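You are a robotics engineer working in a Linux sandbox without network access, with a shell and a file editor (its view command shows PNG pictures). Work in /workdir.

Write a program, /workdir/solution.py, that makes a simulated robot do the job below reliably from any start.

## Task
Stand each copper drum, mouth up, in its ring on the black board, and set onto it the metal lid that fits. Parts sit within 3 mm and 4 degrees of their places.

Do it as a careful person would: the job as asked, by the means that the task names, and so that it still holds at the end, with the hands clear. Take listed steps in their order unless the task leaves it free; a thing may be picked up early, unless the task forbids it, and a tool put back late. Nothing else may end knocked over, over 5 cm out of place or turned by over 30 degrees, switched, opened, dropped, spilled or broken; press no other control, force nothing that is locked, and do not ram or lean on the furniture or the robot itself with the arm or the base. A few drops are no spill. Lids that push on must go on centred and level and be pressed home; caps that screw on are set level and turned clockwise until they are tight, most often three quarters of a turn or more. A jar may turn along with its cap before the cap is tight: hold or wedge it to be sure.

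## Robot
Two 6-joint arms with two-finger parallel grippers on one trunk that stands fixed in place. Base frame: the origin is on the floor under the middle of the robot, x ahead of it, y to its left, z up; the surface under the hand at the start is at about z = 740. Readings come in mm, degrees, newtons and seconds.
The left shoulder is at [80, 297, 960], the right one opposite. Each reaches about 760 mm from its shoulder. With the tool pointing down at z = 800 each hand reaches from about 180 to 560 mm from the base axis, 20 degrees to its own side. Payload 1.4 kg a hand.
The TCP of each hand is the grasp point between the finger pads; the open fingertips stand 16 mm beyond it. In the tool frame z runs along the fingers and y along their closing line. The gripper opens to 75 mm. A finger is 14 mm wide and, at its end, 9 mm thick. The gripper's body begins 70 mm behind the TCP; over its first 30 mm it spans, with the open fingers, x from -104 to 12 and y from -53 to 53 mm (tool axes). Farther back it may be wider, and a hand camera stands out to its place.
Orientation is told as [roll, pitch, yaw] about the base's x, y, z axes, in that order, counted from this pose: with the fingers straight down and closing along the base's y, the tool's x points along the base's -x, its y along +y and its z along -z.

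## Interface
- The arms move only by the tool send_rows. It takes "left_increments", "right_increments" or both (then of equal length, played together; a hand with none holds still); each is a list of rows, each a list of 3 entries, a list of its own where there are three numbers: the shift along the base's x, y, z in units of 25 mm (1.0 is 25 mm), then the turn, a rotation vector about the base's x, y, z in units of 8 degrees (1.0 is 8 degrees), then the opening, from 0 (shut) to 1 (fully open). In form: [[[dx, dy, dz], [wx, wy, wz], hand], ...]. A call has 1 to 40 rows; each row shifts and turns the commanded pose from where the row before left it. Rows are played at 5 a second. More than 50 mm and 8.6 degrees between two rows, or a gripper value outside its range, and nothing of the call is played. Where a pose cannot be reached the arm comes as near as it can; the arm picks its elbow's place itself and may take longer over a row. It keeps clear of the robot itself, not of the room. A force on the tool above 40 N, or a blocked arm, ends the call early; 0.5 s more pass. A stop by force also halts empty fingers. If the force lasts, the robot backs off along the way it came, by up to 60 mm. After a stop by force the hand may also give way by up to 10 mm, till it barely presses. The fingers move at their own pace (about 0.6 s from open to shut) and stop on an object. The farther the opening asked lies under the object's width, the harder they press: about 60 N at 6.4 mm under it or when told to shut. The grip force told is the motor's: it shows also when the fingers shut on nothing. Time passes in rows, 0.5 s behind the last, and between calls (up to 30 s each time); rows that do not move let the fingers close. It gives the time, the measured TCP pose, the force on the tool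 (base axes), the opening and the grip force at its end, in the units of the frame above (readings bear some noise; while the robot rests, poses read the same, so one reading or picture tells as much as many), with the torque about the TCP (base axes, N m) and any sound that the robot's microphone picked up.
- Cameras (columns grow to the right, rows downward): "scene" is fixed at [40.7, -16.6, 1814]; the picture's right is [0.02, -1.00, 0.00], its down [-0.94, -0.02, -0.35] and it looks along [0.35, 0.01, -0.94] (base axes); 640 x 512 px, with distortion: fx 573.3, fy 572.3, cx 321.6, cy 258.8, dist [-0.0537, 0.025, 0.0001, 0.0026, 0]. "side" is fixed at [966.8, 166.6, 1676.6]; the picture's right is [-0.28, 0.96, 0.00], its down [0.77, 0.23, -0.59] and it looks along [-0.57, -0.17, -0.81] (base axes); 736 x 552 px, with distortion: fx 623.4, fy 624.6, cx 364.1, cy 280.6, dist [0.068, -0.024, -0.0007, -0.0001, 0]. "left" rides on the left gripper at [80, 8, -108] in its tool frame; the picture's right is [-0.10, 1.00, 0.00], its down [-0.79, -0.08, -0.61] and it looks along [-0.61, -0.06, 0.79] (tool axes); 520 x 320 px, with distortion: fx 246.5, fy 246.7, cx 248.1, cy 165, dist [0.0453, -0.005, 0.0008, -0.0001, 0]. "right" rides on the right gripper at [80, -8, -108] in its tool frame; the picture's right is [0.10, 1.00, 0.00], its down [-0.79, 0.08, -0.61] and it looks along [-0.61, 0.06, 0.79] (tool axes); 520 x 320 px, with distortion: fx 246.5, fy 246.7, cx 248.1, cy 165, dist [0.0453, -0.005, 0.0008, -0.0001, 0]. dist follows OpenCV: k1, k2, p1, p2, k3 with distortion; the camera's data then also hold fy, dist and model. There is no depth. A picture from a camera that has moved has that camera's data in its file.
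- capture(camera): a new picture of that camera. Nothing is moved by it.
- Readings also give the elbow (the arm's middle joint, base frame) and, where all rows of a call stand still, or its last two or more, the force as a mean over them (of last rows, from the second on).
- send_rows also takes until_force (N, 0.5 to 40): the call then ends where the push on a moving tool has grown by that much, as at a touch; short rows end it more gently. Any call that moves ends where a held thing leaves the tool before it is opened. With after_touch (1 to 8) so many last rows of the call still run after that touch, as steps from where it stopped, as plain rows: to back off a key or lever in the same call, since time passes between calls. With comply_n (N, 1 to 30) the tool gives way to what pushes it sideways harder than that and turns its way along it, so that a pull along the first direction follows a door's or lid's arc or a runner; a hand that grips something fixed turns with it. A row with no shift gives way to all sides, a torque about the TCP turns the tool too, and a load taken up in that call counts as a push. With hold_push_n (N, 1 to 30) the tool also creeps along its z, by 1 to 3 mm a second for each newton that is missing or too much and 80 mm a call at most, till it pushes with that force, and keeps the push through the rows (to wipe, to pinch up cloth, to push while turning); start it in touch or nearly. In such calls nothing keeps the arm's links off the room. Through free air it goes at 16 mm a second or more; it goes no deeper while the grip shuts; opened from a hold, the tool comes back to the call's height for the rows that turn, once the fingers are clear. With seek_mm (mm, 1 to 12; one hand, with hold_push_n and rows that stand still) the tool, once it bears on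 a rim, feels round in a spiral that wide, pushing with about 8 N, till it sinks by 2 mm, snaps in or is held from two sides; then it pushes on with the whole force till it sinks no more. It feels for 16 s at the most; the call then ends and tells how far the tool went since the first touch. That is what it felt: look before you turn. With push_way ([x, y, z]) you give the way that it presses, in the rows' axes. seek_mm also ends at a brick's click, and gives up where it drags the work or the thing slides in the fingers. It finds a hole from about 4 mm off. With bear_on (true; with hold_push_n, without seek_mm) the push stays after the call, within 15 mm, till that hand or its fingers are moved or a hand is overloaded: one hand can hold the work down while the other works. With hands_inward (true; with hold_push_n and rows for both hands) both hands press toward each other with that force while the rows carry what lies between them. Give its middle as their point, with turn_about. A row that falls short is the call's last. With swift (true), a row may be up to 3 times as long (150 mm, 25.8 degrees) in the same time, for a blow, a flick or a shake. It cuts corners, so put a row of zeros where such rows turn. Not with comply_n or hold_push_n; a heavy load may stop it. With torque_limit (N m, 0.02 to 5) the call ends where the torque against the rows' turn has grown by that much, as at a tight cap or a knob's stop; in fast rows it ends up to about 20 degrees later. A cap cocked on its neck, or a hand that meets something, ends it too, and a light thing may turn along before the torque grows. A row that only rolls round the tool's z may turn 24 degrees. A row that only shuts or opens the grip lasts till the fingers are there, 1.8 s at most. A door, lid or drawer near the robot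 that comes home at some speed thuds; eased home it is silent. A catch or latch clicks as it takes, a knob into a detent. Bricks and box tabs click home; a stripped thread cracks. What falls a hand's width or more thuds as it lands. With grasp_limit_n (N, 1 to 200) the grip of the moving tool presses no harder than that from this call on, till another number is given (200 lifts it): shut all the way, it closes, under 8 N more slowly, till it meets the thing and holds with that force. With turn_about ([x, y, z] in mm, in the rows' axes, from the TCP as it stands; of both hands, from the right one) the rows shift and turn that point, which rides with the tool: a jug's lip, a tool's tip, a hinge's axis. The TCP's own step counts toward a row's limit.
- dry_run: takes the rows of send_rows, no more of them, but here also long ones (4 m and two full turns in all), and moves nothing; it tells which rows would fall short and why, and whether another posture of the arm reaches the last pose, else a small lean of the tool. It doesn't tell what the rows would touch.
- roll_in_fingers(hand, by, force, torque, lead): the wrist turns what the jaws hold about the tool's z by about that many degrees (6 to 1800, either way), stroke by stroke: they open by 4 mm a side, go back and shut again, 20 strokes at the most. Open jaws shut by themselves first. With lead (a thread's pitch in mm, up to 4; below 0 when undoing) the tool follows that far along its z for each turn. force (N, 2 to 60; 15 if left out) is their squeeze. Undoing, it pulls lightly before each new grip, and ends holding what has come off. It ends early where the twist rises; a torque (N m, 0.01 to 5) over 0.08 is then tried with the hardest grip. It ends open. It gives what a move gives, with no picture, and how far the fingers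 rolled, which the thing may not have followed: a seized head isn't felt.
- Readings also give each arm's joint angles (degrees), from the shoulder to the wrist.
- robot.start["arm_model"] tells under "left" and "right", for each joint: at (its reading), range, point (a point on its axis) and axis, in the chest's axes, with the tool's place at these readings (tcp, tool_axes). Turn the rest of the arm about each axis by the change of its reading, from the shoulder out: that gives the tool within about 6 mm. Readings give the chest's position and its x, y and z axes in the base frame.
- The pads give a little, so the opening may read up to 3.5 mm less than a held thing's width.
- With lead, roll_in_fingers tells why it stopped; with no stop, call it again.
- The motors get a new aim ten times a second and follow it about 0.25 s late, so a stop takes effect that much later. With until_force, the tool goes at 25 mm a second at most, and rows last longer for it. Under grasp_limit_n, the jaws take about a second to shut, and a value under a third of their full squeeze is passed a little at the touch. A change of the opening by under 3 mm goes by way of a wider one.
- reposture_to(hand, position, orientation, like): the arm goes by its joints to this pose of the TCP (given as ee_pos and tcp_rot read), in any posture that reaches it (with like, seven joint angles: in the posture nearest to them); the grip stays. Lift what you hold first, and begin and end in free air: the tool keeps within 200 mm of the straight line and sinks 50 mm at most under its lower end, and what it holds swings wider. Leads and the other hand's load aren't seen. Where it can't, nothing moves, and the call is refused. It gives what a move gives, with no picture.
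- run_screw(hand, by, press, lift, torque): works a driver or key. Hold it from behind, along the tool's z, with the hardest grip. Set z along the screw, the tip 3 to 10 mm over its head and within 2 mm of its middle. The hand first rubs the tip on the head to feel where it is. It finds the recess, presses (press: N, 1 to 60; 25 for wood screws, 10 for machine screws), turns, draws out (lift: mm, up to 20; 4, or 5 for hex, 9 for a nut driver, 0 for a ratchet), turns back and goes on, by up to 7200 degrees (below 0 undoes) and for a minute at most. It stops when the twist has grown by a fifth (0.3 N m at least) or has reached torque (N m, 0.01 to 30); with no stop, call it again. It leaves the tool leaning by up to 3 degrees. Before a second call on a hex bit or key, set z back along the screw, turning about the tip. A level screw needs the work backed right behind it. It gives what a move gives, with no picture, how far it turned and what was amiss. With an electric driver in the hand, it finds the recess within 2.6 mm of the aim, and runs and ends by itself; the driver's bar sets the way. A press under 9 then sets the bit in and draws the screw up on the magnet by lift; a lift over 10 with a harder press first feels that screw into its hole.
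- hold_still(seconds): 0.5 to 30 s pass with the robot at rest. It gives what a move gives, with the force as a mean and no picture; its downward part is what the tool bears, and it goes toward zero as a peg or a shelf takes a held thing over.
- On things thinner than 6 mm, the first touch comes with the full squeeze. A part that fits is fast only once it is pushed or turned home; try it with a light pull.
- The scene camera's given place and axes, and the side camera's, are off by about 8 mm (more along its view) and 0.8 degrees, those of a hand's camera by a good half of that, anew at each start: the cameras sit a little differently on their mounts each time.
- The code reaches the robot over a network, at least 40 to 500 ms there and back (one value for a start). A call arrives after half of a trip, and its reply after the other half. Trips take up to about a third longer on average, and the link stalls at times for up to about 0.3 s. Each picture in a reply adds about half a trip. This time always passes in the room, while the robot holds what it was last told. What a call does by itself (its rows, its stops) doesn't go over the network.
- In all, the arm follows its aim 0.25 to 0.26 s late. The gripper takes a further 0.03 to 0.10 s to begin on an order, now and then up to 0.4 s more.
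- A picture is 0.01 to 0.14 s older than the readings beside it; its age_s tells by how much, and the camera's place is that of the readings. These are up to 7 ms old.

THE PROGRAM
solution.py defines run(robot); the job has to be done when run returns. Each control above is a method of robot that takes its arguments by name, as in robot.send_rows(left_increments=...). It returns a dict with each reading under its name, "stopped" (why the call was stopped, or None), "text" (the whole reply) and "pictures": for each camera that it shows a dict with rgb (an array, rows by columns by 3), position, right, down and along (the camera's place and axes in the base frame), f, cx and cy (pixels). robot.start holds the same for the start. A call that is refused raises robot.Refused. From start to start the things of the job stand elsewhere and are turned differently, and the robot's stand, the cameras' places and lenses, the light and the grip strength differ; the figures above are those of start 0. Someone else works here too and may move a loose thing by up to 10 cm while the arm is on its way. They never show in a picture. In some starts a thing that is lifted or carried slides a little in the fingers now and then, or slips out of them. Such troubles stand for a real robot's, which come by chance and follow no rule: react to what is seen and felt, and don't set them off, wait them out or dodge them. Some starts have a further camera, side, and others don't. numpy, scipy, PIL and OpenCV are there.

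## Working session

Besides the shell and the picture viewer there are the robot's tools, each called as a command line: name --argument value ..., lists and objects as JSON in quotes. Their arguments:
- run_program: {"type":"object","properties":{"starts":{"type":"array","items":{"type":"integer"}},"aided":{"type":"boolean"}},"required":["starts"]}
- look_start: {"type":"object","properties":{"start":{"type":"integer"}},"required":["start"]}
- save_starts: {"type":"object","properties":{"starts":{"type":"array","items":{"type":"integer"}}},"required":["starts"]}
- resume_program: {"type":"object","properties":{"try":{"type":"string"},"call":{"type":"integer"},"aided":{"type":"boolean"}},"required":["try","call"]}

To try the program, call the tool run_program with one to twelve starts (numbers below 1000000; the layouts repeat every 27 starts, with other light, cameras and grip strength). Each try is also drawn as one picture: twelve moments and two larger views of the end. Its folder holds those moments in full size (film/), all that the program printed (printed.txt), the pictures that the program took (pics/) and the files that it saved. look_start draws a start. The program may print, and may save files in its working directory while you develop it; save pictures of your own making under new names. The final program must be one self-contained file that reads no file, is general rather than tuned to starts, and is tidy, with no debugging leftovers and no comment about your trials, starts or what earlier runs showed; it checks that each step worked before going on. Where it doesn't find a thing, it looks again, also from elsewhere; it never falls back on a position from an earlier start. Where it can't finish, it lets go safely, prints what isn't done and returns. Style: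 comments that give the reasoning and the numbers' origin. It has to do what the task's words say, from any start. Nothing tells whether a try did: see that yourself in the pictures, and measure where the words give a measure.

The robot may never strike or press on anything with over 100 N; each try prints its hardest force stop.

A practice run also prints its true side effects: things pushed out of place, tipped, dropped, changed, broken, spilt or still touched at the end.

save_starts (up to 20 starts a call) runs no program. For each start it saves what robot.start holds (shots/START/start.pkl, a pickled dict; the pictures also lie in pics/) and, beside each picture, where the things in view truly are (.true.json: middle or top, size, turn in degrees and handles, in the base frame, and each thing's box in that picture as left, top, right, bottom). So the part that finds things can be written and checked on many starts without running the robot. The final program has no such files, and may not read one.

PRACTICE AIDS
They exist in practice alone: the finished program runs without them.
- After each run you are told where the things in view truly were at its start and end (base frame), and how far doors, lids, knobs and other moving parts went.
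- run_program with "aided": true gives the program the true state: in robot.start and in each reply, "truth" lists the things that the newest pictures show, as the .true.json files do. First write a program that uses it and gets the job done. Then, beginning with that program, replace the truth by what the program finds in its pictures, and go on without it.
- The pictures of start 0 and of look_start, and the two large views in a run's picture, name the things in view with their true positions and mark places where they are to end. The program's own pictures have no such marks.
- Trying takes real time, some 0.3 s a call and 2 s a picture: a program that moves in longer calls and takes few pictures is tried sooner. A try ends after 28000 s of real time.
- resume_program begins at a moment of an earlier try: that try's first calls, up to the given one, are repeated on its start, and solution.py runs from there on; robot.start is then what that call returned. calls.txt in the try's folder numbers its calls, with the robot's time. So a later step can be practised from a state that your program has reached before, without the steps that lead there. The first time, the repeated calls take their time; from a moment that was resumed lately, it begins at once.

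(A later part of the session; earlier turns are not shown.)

```bash
cd /workdir && cat src/b_vision.py
```

```text
# ---------------------------------------------------------------- what the things look like

BRIGHT, STEEL, COPPER = range(3)                 # colour channels, see View
CONTRAST = np.array([30.0, 12.0, 20.0])          # grey levels across a clear edge in each of them
RIDGE = 0                                        # in place of an edge's sign: a thin bright line


@dataclass
class Edges:
    """Sample points on the edges of a thing, in its own frame.

    An edge shows when the line of sight, `rise` above it, has moved outward by `least` to `most`
    from the circle of `radius` that it lies on. That covers the ways a round thing hides itself.
    """
    point: np.ndarray
    outward: np.ndarray
    along: np.ndarray
    channel: np.ndarray
    sign: np.ndarray                             # +1: the channel is higher inside; -1: outside
    radius: np.ndarray
    rise: np.ndarray
    least: np.ndarray
    most: np.ndarray
    girth: np.ndarray                            # the radius to which the edge is rounded

    def __getitem__(self, chosen):
        return Edges(*(field[chosen] for field in vars(self).values()))

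    def __add__(self, other):
        return Edges(*map(np.concatenate, zip(vars(self).values(), vars(other).values())))

    def placed(self, frame):
        axes = frame[:3, :3].T
        return Edges(carry_points(frame, self.point), self.outward @ axes, self.along @ axes,
                     *list(vars(self).values())[3:])

    def facing(self, eye):
        sight = eye[..., None, :] - self.point
        reached = self.radius[:, None] * self.outward + sight * (self.rise / sight[..., 2])[..., None]
        moved = np.hypot(reached[..., 0], reached[..., 1]) - self.radius
        # The line of sight may also get outside by going in at one wall and out at the other.
        through = (self.least > 0) & ((sight * self.outward).sum(-1) < 0)
        # Seen from the side, over 60 degrees from above, a rim is a broad band and no thin line.
        broad = (self.sign == RIDGE) & (np.hypot(sight[..., 0], sight[..., 1]) > 1.7 * sight[..., 2])
        return (moved > self.least) & (moved < self.most) & ~through & ~broad

    def outline(self, eye):
        """The points moved round the rounded edges to where the line of sight grazes them."""
        grazed = np.cross(self.along, eye - self.point)
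        grazed /= np.linalg.norm(grazed, axis=1, keepdims=True)
        return replace(self, point=self.point + self.girth[:, None] * (grazed - self.outward))


def edges_at(point, outward, along, channel, sign, radius=1e4, rise=10.0, least=-np.inf, most=np.inf, girth=0.0):
    rest = (np.full(len(point), value) for value in (channel, sign, radius, rise, least, most, girth))
    return Edges(point, np.broadcast_to(outward, point.shape), np.broadcast_to(along, point.shape), *rest)


def circle(radius, z, channel, sign, y=0.0, count=72, **gate):
    angle = np.arange(count) * 2 * np.pi / count
    outward = np.stack([np.cos(angle), np.sin(angle), 0 * angle], 1)
    return edges_at(radius * outward + [0, y, z], outward, np.cross(UP, outward), channel, sign, radius, **gate)


def line(start, end, outward, pitch, **gate):
    """A straight edge that is dark on its inner side."""
    start, end = np.array(start, float), np.array(end, float)
    length = np.linalg.norm(end - start)
    count = max(1, round(length / pitch))
    point = start + np.outer((np.arange(count) + 0.5) / count, end - start)
    return edges_at(point, np.array(outward, float), (end - start) / length, BRIGHT, -1, **gate)


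def drum_edges(size):
    radius, height = DRUM_RADIUS[size], DRUM_HEIGHT[size]
    rim = circle(radius - 2.05, height - 1.6, BRIGHT, RIDGE)
    near_lip = circle(radius - 0.1, height - 2.4, COPPER, -1, rise=-8.0, most=-5.0, girth=1.3)
    far_lip = circle(radius - 0.9, height - 1.55, STEEL, 1, most=0.0, girth=1.0)
    foot = circle(radius - 2.85, 11.7, COPPER, 1, rise=height - 11.7, least=12.0, girth=9.0)
    floor = circle(radius - 5.75, 6.5, BRIGHT, 1, rise=height - 6.5, most=-1.5)
    return rim + near_lip + far_lip + foot + floor


def lid_edges(size):
    radius = LID_RADIUS[size]
    flange = circle(radius - 0.3, 8.8, STEEL, 1, count=108, rise=KNOB_MIDDLE - 8.8,
                    least=KNOB_RADIUS + 6.0 - radius)
    dome = circle(DOME_RADIUS[size], 10.0, BRIGHT, -1, least=-1.0)
    return flange + dome


def board_edges():
    rings = [circle(radius + RING_MARGIN, RING_TOP, BRIGHT, 1, y) for radius, y in zip(DRUM_RADIUS, RING_Y)]
    half, (low, high) = BOARD_HALF_WIDTH, BOARD_ENDS
    corners = [(half, low), (half, high), (-half, high), (-half, low)]
    out = rings[0] + rings[1] + rings[2]
    for index, outward in enumerate([(1, 0, 0), (0, 1, 0), (-1, 0, 0), (0, -1, 0)]):
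        a, b = corners[index], corners[(index + 1) % 4]
        # The board's flank is as dark as its top: the outline is its foot on the near side, its top on the far.
        out += line((*a, 0.4), (*b, 0.4), outward, 6.0, least=0.0)
        out += line((*a, BOARD_HEIGHT), (*b, BOARD_HEIGHT), outward, 6.0, most=0.0)
    return out


def ring_mouths():
    """The rings' inner edges, which only a close picture tells from their outer ones."""
    mouths = [circle(radius + 2.7, RING_TOP + 0.3, BRIGHT, -1, y) for radius, y in zip(DRUM_RADIUS, RING_Y)]
    return sum(mouths[1:], mouths[0])


def finger_edges(opening):
    """The fingers' outline as a hand camera sees it, in the tool's frame."""
    out = []
    for side in (-1, 1):
        def at(x, thickness, z):
            return x, side * (opening / 2 + thickness), z
        out += [line(at(7.2, 0.6, 13.8), at(7.2, 1.6, 13.8), (0, 0, 1), 0.25),
                line(at(7.2, 3.1, 7), at(7.2, 6.3, -11), (0, side, 0), 1.8),
                line(at(7.2, 9.7, -20), at(7.2, 20.1, -45), (0, side, 0), 2.0),
                line(at(-16.2, 0, 4), at(-31.6, 0, -20), (0, -side, 0), 2.5)]
    return sum(out[1:], out[0])


def finger_corners(opening, side):
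    """Corners of a finger, a wedge that grows from its tip to the gripper's body, in the tool's frame."""
    corners = [(7, 0, 15), (7, 4, 15), (-6, 0, 14), (-6, 4, 14), (-16, 0, 4), (7, 0, -70), (7, 23, -50), (7, 25, -72),
               (-60, 0, -66), (-60, 20, -66)]
    return (np.array(corners) + [0, opening / 2, 0]) * [1, side, 1]


@dataclass
class Tube:
    """An upright hollow cylinder in `frame`: what hides things from a camera or stands in a hand's way."""
    frame: np.ndarray
    inner: float
    outer: float
    foot: float
    top: float

    def hides(self, points, eye, margin=2.5):
        back = inverse(self.frame)
        start, sight = carry_points(back, points), carry_points(back, eye[None])[0]
        sight = sight - start
        enter, leave = (np.clip((z - start[..., 2]) / sight[..., 2], 0, 1) for z in (self.foot, self.top))
        start, sight = start[..., :2], sight[..., :2]
        nearest = np.clip(-(start * sight).sum(-1) / ((sight ** 2).sum(-1) + 1e-9), enter, leave)
        distance = [np.linalg.norm(start + t[..., None] * sight, axis=-1) for t in (nearest, enter, leave)]
        return ((leave - enter > 1e-3) & (distance[0] < self.outer + margin)
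                & (np.maximum(distance[1], distance[2]) > self.inner - margin))

    def clearance(self, points):
        local = carry_points(inverse(self.frame), points)
        radius = np.hypot(local[..., 0], local[..., 1])
        beside = np.maximum(np.maximum(radius - self.outer, self.inner - radius), 0)
        return np.hypot(beside, np.maximum(local[..., 2] - self.top, 0))


class Part:
    """A drum or a lid, with the pose at which it was last seen (None while it is not found)."""

    def __init__(self, kind, size):
        self.kind, self.size, self.name = kind, size, f"{SIZES[size]} {kind}"
        self.is_drum = kind == "drum"
        self.edges = drum_edges(size) if self.is_drum else lid_edges(size)
        self.radius = (DRUM_RADIUS if self.is_drum else LID_RADIUS)[size]
        self.height = DRUM_HEIGHT[size] if self.is_drum else LID_HEIGHT
        self.weight = (DRUM_WEIGHT if self.is_drum else LID_WEIGHT)[size]
        self.pose = None
        self.seated = False
        self.attempts = 0
        self.tried = []                          # (arm, tool pose) of the grasps that were tried on it
        self.mirages = []                        # poses at which a close look did not find it

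    def tubes(self, frame=None):
        frame = self.pose if frame is None else frame
        if frame is None:
            return []
        if self.is_drum:
            return [Tube(frame, self.radius - 3.5, self.radius, 5.0, self.height), Tube(frame, 0, self.radius - 4, 0, 5.0)]
        return [Tube(frame, 0, self.radius, PLUG_HEIGHT - 1.0, 8.0), Tube(frame, 0, DOME_RADIUS[self.size], 0, 18.0),
                Tube(frame, 0, KNOB_RADIUS, 18.0, LID_HEIGHT)]


def ring_tubes(board):
    return [Tube(board @ pose((0, y, 0)), radius + 2.0, radius + RING_MARGIN, 0, RING_TOP - 1.0)
            for radius, y in zip(DRUM_RADIUS, RING_Y)]


# ---------------------------------------------------------------- finding things in a picture

def stated_placement(picture):
    u, _, v = np.linalg.svd(np.array([picture["right"], picture["down"], picture["along"]]).T)
    return pose(picture["position"], u @ v)


@dataclass
class Match:
    pose: np.ndarray
    share: float                                 # of the edge samples that should show, those that do
    weakest: float                               # that share for the sort of edge that shows least
    count: int                                   # how many should show

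    @property
    def score(self):
        """Near 1 for the thing itself. Another round thing matches one sort of edge, but not all."""
        return (0.65 * self.share + 0.35 * self.weakest) * self.count / (self.count + 10.0)


class View:
    """A picture, the pose of its camera, and the search for known edges in it."""

    def __init__(self, picture, placement, tint=None):
        self.placement, self.eye = placement, placement[:3, 3]
        self.focal = np.array([picture["f"], picture.get("fy", picture["f"])])
        self.centre = np.array([picture["cx"], picture["cy"]])
        self.lens = np.array(picture.get("dist", np.zeros(5)), float)
        self.rgb = np.asarray(picture["rgb"], np.float32)
        self.free = np.zeros(self.rgb.shape[:2], np.uint8)      # where no border or finger is in the way
        self.free[4:-4, 4:-4] = 1
        self.tint = self.table_tint() if tint is None else tint
        # With the table's colour divided out, it is zero in both colour channels, in light and in shade.
        red, green, blue = np.moveaxis(self.rgb / self.tint, 2, 0)
        self.channels = np.stack([self.rgb.mean(2), blue - green, 1.5 * (red - green)]).astype(np.float32)
        self.smooth = np.stack([cv2.GaussianBlur(channel, (0, 0), 1.0) for channel in self.channels])

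    def table_tint(self):
        """The commonest colour on the bench in front of the robot, with green as 1."""
        spots = grid(np.arange(300, 680, 6), np.arange(-600, 400, 6), [TABLE_Z])
        column, row, inside = self.pixels(spots)
        colour = cv2.blur(self.rgb, (3, 3))[row[inside], column[inside]]
        colour = colour[(colour[:, 1] > 70) & (colour.max(1) < 245)]
        if len(colour) < 50:
            return np.array([1.1, 1.0, 0.8])                    # the bench's tan under white light
        ratio = colour / colour[:, 1:2]
        tint = np.median(ratio, 0)
        for width in (0.08, 0.05, 0.03, 0.03):
            tint = np.average(ratio, 0, np.exp(-0.5 * (((ratio - tint) / width) ** 2).sum(1)) + 1e-9)
        return tint

    def blank(self, outline):
        """Leave out the convex patch round these points, with 4 pixels to spare."""
        hull = cv2.convexHull(np.rint(self.project(outline)).astype(np.int32))
        cv2.fillConvexPoly(self.free, hull, 0)
        cv2.polylines(self.free, [hull], True, 0, 8)

    def project(self, points):
        local = (points - self.eye) @ self.placement[:3, :3]
        depth = np.maximum(local[..., 2], 1.0)
        x, y = np.clip(local[..., 0] / depth, -2, 2), np.clip(local[..., 1] / depth, -2, 2)
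        k1, k2, p1, p2, k3 = self.lens
        r2 = x * x + y * y
        near = np.minimum(r2, 2.0)                              # the lens formula holds inside the picture only
        gain = 1 + near * (k1 + near * (k2 + near * k3))
        bent = [x * gain + 2 * p1 * x * y + p2 * (r2 + 2 * x * x), y * gain + p1 * (r2 + 2 * y * y) + 2 * p2 * x * y]
        return np.stack(bent, -1) * self.focal + self.centre

    def pixels(self, points):
        spot = np.rint(self.project(points)).astype(int)
        height, width = self.free.shape
        column, row = np.clip(spot[..., 0], 0, width - 1), np.clip(spot[..., 1], 0, height - 1)
        return column, row, self.free[row, column] > 0

    def showing(self, edges, frame, tubes):
        points = carry_points(frame, edges.point)
        eye = carry_points(inverse(frame), self.eye[None])[..., 0, :]
        shown = edges.facing(eye) & self.pixels(points)[2]
        for tube in tubes:
            shown &= ~tube.hides(points, self.eye)
        return shown

    def contrast(self, edges, frames, width):
        """For many poses at once: how clearly the colours differ `width` to either side of the edges."""
        inner, outer = (self.pixels(carry_points(frames, edges.point + side * width * edges.outward))
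                        for side in (-1, 1))
        step = self.smooth[edges.channel, inner[1], inner[0]] - self.smooth[edges.channel, outer[1], outer[0]]
        return np.clip(edges.sign * step / CONTRAST[edges.channel], -0.5, 1.0) * inner[2]

    def candidates(self, edges, frames, width, tubes, keep, spacing):
        """The most promising of these poses, some way apart. Sparse first passes save time."""
        edges = edges[edges.sign != RIDGE]
        always = edges[edges.facing(carry_points(inverse(frames[len(frames) // 2]), self.eye[None])[0])]
        for samples, survivors in ((12, 2500), (40, 250)):
            if len(frames) > survivors:
                sparse = always[np.linspace(0, len(always.point) - 1, samples).astype(int)]
                frames = frames[np.argsort(-self.contrast(sparse, frames, width).sum(-1))[:survivors]]
        shown = self.showing(edges, frames, tubes)
        merit = (self.contrast(edges, frames, width) * shown).sum(-1) / (shown.sum(-1) + 0.15 * len(edges.point))
        chosen = []
        for frame in frames[np.argsort(-merit)]:
            if all(np.linalg.norm(frame[:3, 3] - other[:3, 3]) > spacing for other in chosen):
                chosen.append(frame)
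                if len(chosen) == keep:
                    break
        return chosen

    def trace(self, edges, frame, reach):
        """Search up to `reach` pixels across each edge: the place found, the way searched, and whether it is clear."""
        spot, ahead, out = (self.project(carry_points(frame, edges.point + 0.5 * way))
                            for way in (0, edges.along, edges.outward))
        normal = (ahead - spot)[:, ::-1] * [1, -1]
        normal *= (np.sign((normal * (out - spot)).sum(1)) / (np.linalg.norm(normal, axis=1) + 1e-9))[:, None]
        pitch, pad = 0.25, 12                                   # pixels a sample; samples for the filter's ends
        offsets = span(reach + pad * pitch, pitch)
        path = (spot[:, None] + offsets[:, None] * normal[:, None]).astype(np.float32)
        profiles = np.stack([cv2.remap(channel, path[..., 0], path[..., 1], cv2.INTER_CUBIC,
                                       borderMode=cv2.BORDER_REPLICATE) for channel in self.channels])
        rows = np.arange(len(spot))
        profile = profiles[edges.channel, rows]
        slope = -edges.sign[:, None] * gaussian_filter1d(profile, 0.8 / pitch, order=1) / pitch
        crest = -gaussian_filter1d(profile, 1.0 / pitch, order=2) / pitch ** 2
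        response = np.where(edges.sign[:, None] == RIDGE, crest, slope)[:, pad - 1:1 - pad]
        offsets = offsets[pad:-pad]
        before, here, after = response[:, :-2], response[:, 1:-1], response[:, 2:]
        peaks = np.where((here > before) & (here >= after), here, 0)
        best = (peaks * np.exp(-0.5 * (offsets / reach) ** 2)).argmax(1)
        a, b, c = before[rows, best], here[rows, best], after[rows, best]
        offset = offsets[best] + pitch * np.clip(0.5 * (a - c) / (a - 2 * b + c - 1e-9), -1, 1)
        # A clear edge blurred over a few pixels has a slope of at least a sixth of its contrast a pixel.
        return spot + offset[:, None] * normal, normal, peaks[rows, best] > CONTRAST[edges.channel] / 6.0

    def fit(self, edges, start, expected, slack, tubes=(), reaches=(6, 4, 3, 2, 2)):
        """Move the edges from `start` onto those in the picture. `slack` is how far (mm along x, y, z; degrees
        about them) the thing is likely to be from `expected`; it decides what the picture leaves open."""
        frame = start
        for reach in reaches:
            shown = edges.outline(carry_points(inverse(frame), self.eye[None])[0])
            shown = shown[self.showing(shown, frame, tubes)]
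            if len(shown.point) < 10:
                return Match(frame, 0.0, 0.0, 0)
            found, normal, clear = self.trace(shown, frame, reach)
            for _ in range(3):
                trials = nudged(frame, np.vstack([np.zeros(6), 0.01 * np.eye(6)]))
                miss = ((self.project(carry_points(trials, shown.point)) - found) * normal).sum(-1)
                slope = (miss[1:] - miss[0]) / 0.01
                # Cauchy weights drop false edges. Neighbouring samples err alike, so each counts as 1.4 pixels.
                weight = clear / (1 + (miss[0] / (0.25 * reach)) ** 2) / 1.4 ** 2
                pull = 1 / np.square(slack)
                step = np.linalg.solve((slope * weight) @ slope.T + np.diag(pull),
                                       (slope * weight) @ miss[0] + pull * difference(frame, expected))
                frame = nudged(frame, -step)
        # Near the camera, the 0.8 mm by which rounded edges shift with the view are more than a pixel.
        tolerance = np.maximum(0.9, 0.8 * self.focal[0] / np.linalg.norm(carry_points(frame, shown.point) - self.eye, axis=1))
        hit, sort = clear & (np.abs(miss[0]) < tolerance), 3 * shown.channel + shown.sign
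        shares = [hit[sort == one].mean() for one in np.unique(sort) if (sort == one).sum() >= 10]
        return Match(frame, hit.mean(), min(shares, default=0.0), len(hit))

    def find(self, edges, frames, slack, tubes=(), width=3.0, keep=3, spacing=10.0):
        """Fits from the most promising of these poses, the best first."""
        starts = self.candidates(edges, frames, width, tubes, keep, spacing)
        return sorted((self.fit(edges, start, start, slack, tubes) for start in starts), key=lambda m: -m.score)
```

```bash
cd /workdir && cat src/c_arm.py src/d_scene.py
```

```text
# ---------------------------------------------------------------- the arms

FULL_OPENING = 75.0
SHOULDER, UPPER_ARM, ELBOW, WRIST_PITCH, WRIST_SWAY, WRIST_ROLL = range(6)
LEAST_ELBOW = 36.0                               # the arm is straight at 14; under about 32 it no longer follows its rows
FRICTION_LAG = np.array([0.2, 0.8, 0.55, 0.4, 0.38, 0.3])       # how far each joint trails a slow move, measured
COMPLIANCE = np.array([0.7, 0.7, 0.7, 1.9, 1.9, 1.9])           # degrees that each joint gives for 1 N m, measured
ZERO_ERROR = np.array([1.5, 1.5, 1.5, 3.0, 3.0, 4.0])           # likely size of each joint's zero error


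class Trouble(Exception):
    """A step did not work; the job takes stock and tries again."""


class Chain:
    """An arm's six joints, from the robot's own description of it."""

    def __init__(self, start, side):
        model = start["arm_model"][side]
        self.used = [index for index, axis in enumerate(model["axis"]) if np.any(axis)]
        chest = pose(start["chest position"], np.array(start["chest axes"]).T)
        self.rest = np.array(model["at"])[self.used]
        self.low, self.high = np.array(model["range"])[self.used].T
        self.low[ELBOW] = LEAST_ELBOW
        self.points = carry_points(chest, np.array(model["point"])[self.used])
        axes = np.array(model["axis"])[self.used] @ chest[:3, :3].T
        self.axes = axes / np.linalg.norm(axes, axis=1, keepdims=True)
        self.tool = chest @ pose(model["tcp"], Rotation.from_matrix(np.array(model["tool_axes"]).T).as_matrix())
        self.foot = self.points[SHOULDER, :2]

    def links(self, joints):
        frames = [np.eye(4)]
        for index, (axis, point) in enumerate(zip(self.axes, self.points)):
            rotation = turn((joints[..., index] - self.rest[index])[..., None] * axis)
            frames.append(frames[-1] @ pose(point - rotation @ point, rotation))
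        return frames[1:]

    def forward(self, joints):
        return self.links(joints)[-1] @ self.tool

    def slopes(self, links, position):
        """For each joint, how a point on the hand moves (mm) and turns (degrees) for a degree of it."""
        columns = []
        for link, axis, point in zip(links, self.axes, self.points):
            axis, point = link[..., :3, :3] @ axis, link[..., :3, :3] @ point + link[..., :3, 3]
            columns.append(np.concatenate([np.radians(np.cross(axis, position - point)), axis], -1))
        return np.stack(columns, -2)

    def bearing(self, position):
        offset = position[..., :2] - self.foot
        return np.degrees(np.arctan2(offset[..., 1], offset[..., 0]))

    def step(self, joints, goal, damping):
        """One damped Newton step of the joints toward tool poses, and how far (mm) they now fall short."""
        scale = np.array([1, 1, 1, 4.0, 4.0, 4.0])              # a degree counts as 4 mm, the wrist's length
        links = self.links(joints)
        tool = links[-1] @ self.tool
        miss, slope = difference(goal, tool) * scale, self.slopes(links, tool[..., :3, 3]) * scale
        step = np.linalg.solve(slope @ np.swapaxes(slope, -1, -2) + damping * np.eye(6), slope @ miss[..., None])
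        return step[..., 0], np.linalg.norm(miss, axis=-1)

    def refine(self, joints, tool):
        """The joint angles that best agree with both a reading of them and one of the tool's pose."""
        return joints + self.step(joints, tool, 6.0)[0]         # (0.15 mm / 0.06 degrees) squared, their noise

    def solve(self, goal, seed=None):
        """Joint angles for tool poses, and how far (mm) they fall short."""
        if seed is None:
            seed = np.broadcast_to([0.0, 35.0, 80.0, 55.0, 90.0, 0.0], goal.shape[:-2] + (6,)).copy()
            away = self.bearing(goal[..., :3, 3]) - self.bearing(self.points[WRIST_PITCH])
            seed[..., SHOULDER] = self.rest[SHOULDER] + away * self.axes[SHOULDER, 2]
        joints = np.broadcast_to(seed, goal.shape[:-2] + (6,)).copy()
        for _ in range(16):
            step, short = self.step(joints, goal, 0.01)
            if short.max() < 0.01:
                break
            joints += step / np.maximum(1, np.abs(step).max(-1, keepdims=True) / 35.0)
            joints[..., ELBOW] = np.maximum(joints[..., ELBOW], 17.0)    # never fold the elbow downward
        joints[..., WRIST_ROLL] = (joints[..., WRIST_ROLL] + 180) % 360 - 180
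        return joints, short


class Arm:
    """One arm with its hand and camera. Poses are true ones, as far as the calibration knows them."""

    def __init__(self, robot, side):
        self.robot, self.side = robot, side
        self.chain = Chain(robot.start, side)
        self.zero = np.zeros(6)                  # true joint angles less the read ones
        self.tint = None
        self.read(robot.hold_still(seconds=0.5))
        picture = robot.capture(camera=side)["pictures"][side]
        self.mount = self.stated_mount = inverse(self.chain.forward(self.joints)) @ stated_placement(picture)
        self.aim = self.joints                   # the joint angles of the commanded pose
        self.leads = np.array([-FRICTION_LAG, FRICTION_LAG])    # of the aim, to move each joint back or forth
        self.load = None                         # the weight in the hand (N), and where it acts in the tool's frame
        self.opening = self.width
        self.anchor()

    @property
    def tool(self):
        return self.chain.forward(self.joints + self.zero)

    def read(self, reply):
        axes = Rotation.from_euler("xyz", reply[f"{self.side}_tcp_rot"], degrees=True).as_matrix() @ TOOL_DOWN
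        joints = np.array(reply[f"{self.side}_joint angles"])[self.chain.used]
        self.joints = self.chain.refine(joints, pose(reply[f"{self.side}_ee_pos"], axes))
        self.width = reply[f"{self.side}_gripper_width"]

    def anchor(self):
        """Rows count from the commanded pose, which no reading tells; a move to an absolute pose makes it known."""
        aim = self.chain.forward(self.aim)
        angles = Rotation.from_matrix(aim[:3, :3] @ TOOL_DOWN).as_euler("xyz", degrees=True)
        self.read(self.robot.reposture_to(hand=self.side, position=list(aim[:3, 3]), orientation=list(angles),
                                          like=list(np.insert(self.aim, 2, 0.0))))

    def snap(self):
        """A picture, and the joint angles at its moment: the arm still creeps a little after a move."""
        picture = self.robot.capture(camera=self.side)["pictures"][self.side]
        self.joints = self.chain.refine(self.joints, stated_placement(picture) @ inverse(self.stated_mount))
        return picture, self.joints

    def look(self):
        return self.view_of(*self.snap())

    def view_of(self, picture, joints):
        tool = self.chain.forward(joints + self.zero)
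        view = View(picture, tool @ self.mount, self.tint)
        for side in (-1, 1):
            view.blank(carry_points(tool, finger_corners(self.width, side)))
        view.blank(carry_points(tool, grid([-40, 10], [-60, 60], [-64, -80])))      # the gripper's body
        return view

    def find_mount(self, pictures):
        """Shift the camera on its mount until the fingers lie where its pictures show them."""
        # The fingers are dark in every picture, and what lies behind them is bright in some.
        brightest = np.max([picture["rgb"] for picture in pictures], 0)
        view = View({**pictures[0], "rgb": brightest}, self.stated_mount, np.ones(3))
        shifts = pose(grid(*[span(15, 1.5)] * 3))               # three times the mounts' stated error
        slack = [8, 8, 8, 0.01, 0.01, 0.01]                     # a turn on the mount is taken up by the wrist's zeros
        match = view.find(finger_edges(self.width), shifts, slack, width=1.5, keep=8, spacing=3.0)[0]
        note(self.side, "mount", match.pose[:3, 3], match.share)
        if match.share > 0.6:
            self.mount = inverse(match.pose) @ self.stated_mount

    def strain(self, goal, spare=3.0):
        """How awkward tool poses are for the arm: 0 is easy, infinite is out of reach."""
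        joints, short = self.chain.solve(goal)
        read = joints - self.zero
        room = np.minimum(read - self.chain.low, self.chain.high - read)
        # With 8 degrees to spare in each joint, the arm can still follow a thing that is 10 mm off.
        cost = (np.maximum(0, 15.0 - room) ** 2 / 20.0 + 3.0 * np.maximum(0, 8.0 - room)).sum(-1)
        return np.where((short < 0.5) & (room.min(-1) > spare), cost, np.inf)

    def within_reach(self, goal):
        """The pose, or else the nearest one with the fingers pointing farther out or the hand drawn in."""
        if np.isfinite(self.strain(goal)):
            return goal
        outward = turn(self.chain.bearing(goal[:3, 3]) * UP)[:, 0]
        pull, lean = grid(np.arange(0, 160, 15), np.arange(0, 46, 3)).T
        options = nudged(goal, np.hstack([np.outer(pull, -outward), np.outer(lean, np.cross(outward, UP))]))
        cost = self.strain(options) + pull + 2 * lean
        if not np.isfinite(cost.min()):
            raise Trouble(f"the {self.side} arm cannot reach {goal[:3, 3].round()}")
        return options[cost.argmin()]

    def route(self, goal, straight):
        """Joint readings along the way: a straight line, or a sweep of the joints that keeps its height."""
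        start = self.joints + self.zero
        end, short = self.chain.solve(goal, start if straight else None)
        if short > 3.0 or np.any(end - self.zero < self.chain.low) or np.any(end - self.zero > self.chain.high):
            raise Trouble(f"the {self.side} arm cannot reach {goal[:3, 3].round()}")
        share = np.linspace(0, 1, 25)[:, None]
        joints = start + share * (end - start)
        frames = self.chain.forward(joints)
        chord = frames[0, :3, 3] + share * (frames[-1, :3, 3] - frames[0, :3, 3])
        held = slice(0, 3) if straight else slice(2, 3)
        frames[:, held, 3] = chord[:, held]
        return np.clip(self.chain.solve(frames, joints)[0] - self.zero, self.chain.low, self.chain.high)

    def sag(self, joints):
        """How far the load in the hand pulls each joint down from its aim."""
        weight, centre = self.load or (0.0, np.zeros(3))
        links = self.chain.links(joints)
        position = carry_points(links[-1] @ self.chain.tool, centre[None])[..., 0, :]
        return -COMPLIANCE * weight * np.degrees(self.chain.slopes(links, position)[..., 2]) / 1000.0

    def move(self, goal, stride=30.0, straight=True, free=True):
        """Go to a tool pose at up to `stride` mm a row. Each joint's aim leads by its friction and its load;
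        a straight move that is `free`, touching nothing, also shows how great those leads must be."""
        way = self.route(goal, straight)
        frames = self.chain.forward(way)
        steps = difference(frames[1:], frames[:-1])
        effort = np.maximum(np.linalg.norm(steps[:, :3], axis=1) / stride, np.linalg.norm(steps[:, 3:], axis=1) / 6.0)
        done = np.concatenate([[0], np.cumsum(effort + 1e-6)])
        count = max(3, int(np.ceil(1.4 * done[-1])))
        share = np.arange(1, count + 1) / count
        share = 0.3 * share + 0.35 * (1 - np.cos(np.pi * share))            # ease in and out
        way = np.stack([np.interp(share * done[-1], done, joint) for joint in way.T], 1)
        aims, aim, rest, heading = [], self.aim, self.joints, np.zeros(6)
        for joints, sag in zip(way, self.sag(way)):
            moving = np.abs(joints - rest) > 0.06               # less than that is the readings' noise
            heading = np.where(moving, np.sign(joints - rest), heading)
            rest = np.where(moving, joints, rest)
            low, high = rest - sag + self.leads
            aim = np.where(heading > 0, high, np.where(heading < 0, low, np.clip(aim, low, high)))
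            aims.append(aim)
        self.play(np.array(aims + [aim]))
        if free and straight:
            lead = self.aim - self.joints + sag
            self.leads += 0.6 * (heading == [[-1], [1]]) * np.clip(lead - self.leads, -0.6, 0.6)
            self.leads = np.clip(self.leads, [[-2.5], [-0.5]] * FRICTION_LAG, [[0.5], [2.5]] * FRICTION_LAG)
            self.leads[1] = np.maximum(self.leads[1], self.leads[0] + 0.5 * FRICTION_LAG)

    def relax(self):
        """Aim at where the arm is, so that it neither carries nor pushes anything."""
        self.load = None
        self.play(np.linspace(self.aim, self.joints + self.leads.mean(0), 3)[1:])

    def play(self, aims):
        frames = self.chain.forward(np.vstack([self.aim, aims]))
        rows = []
        for step in difference(frames[1:], frames[:-1]):
            parts = int(max(np.linalg.norm(step[:3]) / 49.0, np.linalg.norm(step[3:]) / 8.4)) + 1   # a row's limits
            rows += [[list(step[:3] / parts / 25.0), list(step[3:] / parts / 8.0),
                      min(1.0, self.opening / FULL_OPENING)]] * parts
        for first in range(0, len(rows), 40):
            reply = self.robot.send_rows(**{f"{self.side}_increments": rows[first:first + 40]})
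            self.read(reply)
            if reply["stopped"]:
                self.aim = self.joints           # a stop makes the measured pose the commanded one
                if "left the tool" in reply["stopped"]:
                    if self.load is None:
                        return self.play(aims)   # late word of a loss that is already known
                    self.load = None
                raise Trouble(f"the {self.side} arm {reply['stopped']}")
        self.aim = aims[-1]

    def settle(self, goal, stride=10.0, within=1.5, free=True):
        """Move, then make up for what friction and load left over."""
        for _ in range(4 if free else 2):
            self.move(goal, stride, free=free)
            if np.linalg.norm(self.tool[:3, 3] - goal[:3, 3]) < within:
                break

    def grip(self, opening):
        self.opening = opening
        self.play(np.array([self.aim] * 2))

    def rise_to(self, height, stride=20.0):
        tool = self.tool
        if tool[2, 3] < height - 5.0:
            self.move(self.within_reach(shifted(tool, (height - tool[2, 3]) * UP)), stride)

    def travel(self, goal, height, stride=42.0):
        """Go up to the height, across at no less, and down to the goal."""
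        self.rise_to(height)
        above = self.within_reach(shifted(goal, max(0.0, height - goal[2, 3]) * UP))
        self.move(above, stride, straight=False)
        if not np.allclose(above, goal):
            self.move(self.within_reach(goal), 20.0)

    def looking_from(self, bearing, distance, height, yaw=None, lean=0.0):
        """The tool pose at this bearing and distance from the shoulder; with no yaw, turned along the arm."""
        position = np.append(self.chain.foot, height) + distance * turn(bearing * UP)[:, 0]
        axes = turn((bearing if yaw is None else yaw) * UP) @ turn([0, -lean, 0]) @ TOOL_DOWN
        return self.within_reach(pose(position, axes))
< truncated lines 269-319 >
... not in without for tube in part.tubes()]

    def obstacles(self, part):
        """The other things as solids, but for a ring or drum that the part itself lies in."""
        return [tube if apart(tube.frame, part.pose) < tube.inner else Tube(tube.frame, 0, tube.outer, tube.foot, tube.top)
                for tube in self.tubes(part)]

    def off_board(self, spots):
        local = carry_points(inverse(self.board), spots)[..., :2] - [0, np.mean(BOARD_ENDS)]
        return np.linalg.norm(np.maximum(np.abs(local) - [BOARD_HALF_WIDTH, np.ptp(BOARD_ENDS) / 2], 0), axis=-1)

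    def room(self, spots, *without):
        """How far spots on the table are from the board and from the parts."""
        room = self.off_board(spots)
        for part in self.parts:
            if part not in without and part.pose is not None:
                room = np.minimum(room, apart(pose(spots), part.pose) - part.radius)
        return room

    # ---- the cameras

    def fixed_view(self, name):
        picture = self.robot.capture(camera=name)["pictures"][name]
        return View(picture, self.corrections[name] @ stated_placement(picture))

    def hand_views(self):
        """Views of the whole bench from the hands, for what the fixed cameras do not show."""
        for arm in self.arms:
            for bearing in (45.0, 5.0, -35.0):
                arm.travel(arm.looking_from(bearing * np.sign(arm.chain.foot[1]), 340.0, 990.0, lean=8.0), CLEAR_HEIGHT)
                yield arm.look()
            park(arm)

    def match_board(self, view, frames):
        """The board in the picture of an uncalibrated hand camera, from the best of these poses."""
        return max((view.fit(self.board_edges, start, start, [25, 25, 25, 4, 4, 4], ring_tubes(start), (12, 9, 6, 4, 3, 2, 2))
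                    for start in view.candidates(self.board_edges, frames, 4.0, (), 6, 8.0)), key=lambda match: match.score)

    def sight_board(self, arm):
        """Joint angles and the board's pose in the camera's frame, from unlike postures."""
        sightings, inward = [], -np.sign(arm.chain.foot[1])
        for short in (30.0, 80.0):                              # short of the board, it shows clear of the fingers
            target = self.board[:3, 3] - [short, 0, 0]
            bearing, distance = arm.chain.bearing(target), np.linalg.norm(target[:2] - arm.chain.foot)
            stations = [(bearing - 12 * inward, min(distance, 330), 1010, 25 * inward, 0),
                        (bearing, min(distance, 400), 965, 0, -6),
                        (bearing + 4 * inward, min(distance - 40, 440), 930, bearing - 10 * inward, 12),
                        (bearing - 4 * inward, min(distance + 30, 430), CLEAR_HEIGHT, -15 * inward, 0)]
            shots = []
            for way, far, height, yaw, lean in stations:
                arm.move(arm.looking_from(way, max(far, 235.0), height, yaw, lean), 42.0, straight=False)
                shots.append(arm.snap())
            park(arm)
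            arm.find_mount([picture for picture, _ in shots])
            arm.tint = arm.view_of(*shots[0]).tint
            for picture, joints in shots:
                view = arm.view_of(picture, joints)
                # Uncalibrated, the camera may point 9 degrees amiss: try the board turned about the camera.
                turns = pose(view.eye, turn(grid(span(9, 1), span(9, 1), span(9, 1.5)))) @ pose(-view.eye)
                match = self.match_board(view, turns @ self.board)
                note("  board", round(match.score, 2), match.count, difference(match.pose, self.board))
                if match.score > FOUND:
                    sightings.append((joints, inverse(view.placement) @ match.pose))
            if len(sightings) >= 2:
                return sightings
        raise Trouble(f"the {arm.side} hand's camera does not find the board")

    def get_bearings(self):
        """Find the board, calibrate both arms on it, and bring the fixed cameras into the same frame."""
        spots = grid(np.arange(230, 620, 6), np.arange(-480, 400, 6), span(12, 4))     # it lies along the bench's edge
        frames = pose(np.c_[spots[:, :2], np.full(len(spots), TABLE_Z)], turn(spots[:, 2:] * UP))
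        seen = {name: self.fixed_view(name).find(self.board_edges, frames, [20, 20, 10, 0.8, 0.8, 5], width=4.0)[0]
                for name in self.corrections}
        seen = {name: match for name, match in seen.items() if match.score > 0.4}
        best = max(seen.values() or [self.match_board(view, frames) for view in self.hand_views()], key=lambda m: m.score)
        if best.score <= 0.4:
            raise Trouble("the board is not to be seen")
        rough = np.array([*best.pose[:2, 3], difference(best.pose, np.eye(4))[5]])
        self.board = pose((*rough[:2], TABLE_Z), turn(rough[2] * UP))
        sightings = [(index, *sighting) for index, arm in enumerate(self.arms) for sighting in self.sight_board(arm)]

        def misfit(unknown):
            board, zeros = pose((*unknown[:2], TABLE_Z), turn(unknown[2] * UP)), unknown[3:].reshape(2, 6)
            # Weights: the fixed camera's stated error, and about 2 mm and 0.4 degrees of play in an arm.
            terms = [(unknown[:3] - rough) / [14, 14, 1], (zeros / ZERO_ERROR).ravel()]
            for index, joints, from_camera in sightings:
                arm = self.arms[index]
                seen_at = arm.chain.forward(joints + zeros[index]) @ arm.mount @ from_camera
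                terms.append(difference(seen_at, board) / [2, 2, 2, 0.4, 0.4, 0.4])
            return np.concatenate(terms)

        solved = least_squares(misfit, np.r_[rough, np.zeros(12)], loss="soft_l1", f_scale=2.0).x
        self.board = pose((*solved[:2], TABLE_Z), turn(solved[2] * UP))
        for arm, zero in zip(self.arms, solved[3:].reshape(2, 6)):
            arm.zero = zero
        self.corrections = {name: self.board @ inverse(match.pose) for name, match in seen.items()}
        note("calibrated", solved, misfit(solved)[15:].reshape(-1, 6).std(0), *[m.score for m in seen.values()])

    # ---- from afar

    def outlooks(self):
        """Views to search, the cheapest first, each with whether to try things lying askew in it."""
        views = []
        for name in self.corrections:
            views.append(self.fixed_view(name))
            yield views[-1], False
        for view in views:
            yield view, True
        for view in self.hand_views():
            yield view, False
            yield view, True

    def credit(self, part, match):
        """A match's score, less a tenth for each time that a close look found nothing there."""
        return match.score - 0.1 * sum(apart(match.pose, mirage) < 15.0 for mirage in part.mirages)

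    def at_rest(self, view, part, frame):
        """From afar, depth is unsure: the farthest pose along the line of sight that is not sunk in anything."""
        sight = frame[:3, 3] - view.eye
        frames = shifted(frame, np.outer((np.arange(TABLE_Z, CLEAR_HEIGHT, 2.0) - frame[2, 3]) / sight[2], sight))
        disc = grid(span(part.radius, 4.0), span(part.radius, 4.0), [0])
        underside = carry_points(frames, disc[np.linalg.norm(disc, axis=1) < part.radius - 8.0])
        sunk = underside[..., 2] < TABLE_Z + BOARD_HEIGHT * (self.off_board(underside) == 0) - 1.0
        for tube in self.tubes(part):
            sunk |= tube.clearance(underside) == 0
        return frames[sunk.any(1).argmin()]

    def confirms(self, view, part):
        if part.pose is None:
            return False
        match = view.fit(part.edges, part.pose, part.pose, ON_TABLE, self.tubes(part))
        note("  confirm", part.name, round(match.score, 2), difference(match.pose, part.pose))
        # A ring hides much of its drum, but an empty one scores under 0.3.
        least, farthest = (0.5, 5.0) if part.seated else (FOUND, 15.0)
        return self.credit(part, match) > least and apart(match.pose, part.pose) < farthest

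    def search(self, view, part, doubted, askew):
        """Matches of a part that stands on the table, or else of one that has landed on other things."""
        spots, tubes = bench_spots(4.0), self.tubes(*doubted)
        free = self.room(spots, *doubted) > part.radius - 12.0              # a rim or flange may overhang the board
        if not askew:
            matches = view.find(part.edges, pose(spots[free]), ON_TABLE, tubes, keep=4)
            return [replace(match, pose=pose((*match.pose[:2, 3], TABLE_Z))) for match in matches]
        spots = spots[self.room(spots, *doubted) < part.radius]
        spots = np.vstack([spots + height * UP for height in (12.0, 55.0)])     # on the board, or on a drum
        step = 7.0 if part.is_drum else 10.0                                # a deep drum's look changes faster with tilt
        tilts = grid(span(4 * step, step), span(4 * step, step), [0])
        slants, matches = np.linalg.norm(tilts, axis=1), []
        for level in range(5):
            for tilt in tilts[np.rint(slants / step) == level]:
                for match in view.find(part.edges, pose(spots, turn(tilt)), ASKEW, tubes, keep=2):
                    resting = self.at_rest(view, part, match.pose)
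                    matches.append(view.fit(part.edges, resting, resting, RESTING, tubes))
            if max(self.credit(part, match) for match in matches) > FOUND + 0.1:
                break
        return matches

    def survey(self):
        """With the arms parked, confirm each part where it was last seen, or else find it."""
        doubted = list(self.parts)

        def sure():
            return [part for part in self.parts if part not in doubted and part.pose is not None]

        def covered(part):
            """A seated drum does not show under a lid, but neither can it have left."""
            return part.is_drum and part.seated and any(
                not other.is_drum and apart(other.pose, part.pose) < part.radius for other in sure())

        for view, askew in self.outlooks():
            for part in self.lids + self.drums:
                if part in doubted and (covered(part) or self.confirms(view, part)):
                    doubted.remove(part)
            offers = [(self.credit(part, match), part, match.pose)
                      for part in doubted for match in self.search(view, part, doubted, askew)]
            taken = []                           # two matches at one place are one thing, and the better one has it
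            for credit, part, place in sorted(offers, key=lambda offer: -offer[0]):
                if part in doubted and credit > FOUND and not covered(part) and all(apart(place, one) > 40.0 for one in taken):
                    part.pose, part.seated = place, False
                    taken.append(place)
                    doubted.remove(part)
                    note("  found", part.name, round(credit, 2), place[:3, 3], angle_between(place[:3, 2], UP))
            doubted = [part for part in doubted if not covered(part)]
            if not doubted:
                break
        for part in doubted:
            part.pose, part.seated = None, False
        for arm in self.arms:
            park(arm)

    # ---- close up

    def see(self, view, part, around, slack):
        """A part within about three times the slack of a pose. Of two like matches the nearer is the true one."""
        def merit(match):
            step = difference(match.pose, around)
            return match.score - 0.002 * np.linalg.norm(step[:3]) - 0.008 * np.linalg.norm(step[3:5])

        tubes = self.tubes(part)
        matches = [view.fit(part.edges, around, around, slack, tubes)]
        for tilts, enough in (([0], 0.8), (span(3 * slack[3], 6), 0.65)):
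            if max(map(merit, matches)) < enough:
                steps = grid(span(15, 3), span(15, 3), span(2.5 * slack[2], 5), tilts, tilts, [0])
                matches += view.find(part.edges, nudged(around, steps), slack, tubes, keep=4, spacing=4.0)
        return max(matches, key=merit)

    def landmarks(self, view, board, part, part_pose):
        """The edges of the board, of its rings and of the other parts seated on it that this view shows."""
        shift = board @ inverse(self.board)
        solids = {other: other.tubes(shift @ other.pose) for other in self.parts
                  if other is not part and other.pose is not None}
        common = ring_tubes(board) + part.tubes(part_pose)
        edges = self.board_edges + ring_mouths()
        edges = edges[view.showing(edges, board, common + sum(solids.values(), []))]
        for other in solids:
            if other.seated:
                tubes = common + sum((solids[one] for one in solids if one is not other), [])
                own = (other.edges.channel != COPPER) & view.showing(other.edges, shift @ other.pose, tubes)
                edges += other.edges[own].placed(inverse(self.board) @ other.pose)
        if len(edges.point) < 25:
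            raise Trouble("too little of the board is in view")
        return edges

    def see_board(self, view, part, part_pose):
        """The board's pose as this view has it. A ring's foot is easily taken for its top, so starts compete."""
        def fitted(edges, start, reaches):
            return view.fit(edges, start, pose(start[:3, 3], self.board[:3, :3]), CLOSE_UP, reaches=reaches)

        edges = self.landmarks(view, self.board, part, part_pose)
        steps = grid(span(10, 2), span(10, 2), span(6, 3), span(1.5, 1.5), span(1.5, 1.5), [0])
        starts = [self.board] + view.candidates(edges, nudged(self.board, steps), 3.0, (), 4, 2.5)
        match = max((fitted(edges, start, (6, 4, 3, 2)) for start in starts), key=lambda match: match.share)
        match = fitted(self.landmarks(view, match.pose, part, part_pose), match.pose, (3, 2, 2))
        note("  board", round(match.share, 2), match.count, difference(match.pose, self.board))
        if match.share < 0.5:
            raise Trouble("the board is not clear in the hand's picture")
        return match.pose

    def inspect(self, arm, part, around):
        """Measure a part against its seat: it must be within 2.5 mm and 2.5 degrees, a margin under the task's."""
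        view, seat = arm.look(), self.seat(part)
        match = self.see(view, part, around, PERCHED)
        if match.share < 0.55:
            part.mirages.append(part.pose)
            part.pose = None
            raise Trouble(f"the {part.name} is not to be seen at its seat")
        board = self.see_board(view, part, match.pose)
        part.pose = self.board @ inverse(board) @ match.pose
        offset = inverse(self.board @ seat) @ part.pose
        tilt = angle_between(offset[:3, 2], UP)
        note("  INSPECT", part.name, round(match.score, 2), offset[:3, 3], round(tilt, 1), "at", (self.board @ seat)[:3, 3])
        part.seated = max(np.hypot(*offset[:2, 3]), offset[2, 3], tilt) < 2.5
        if part.seated:
            part.pose = self.board @ seat @ pose((*offset[:2, 3], 0))
```

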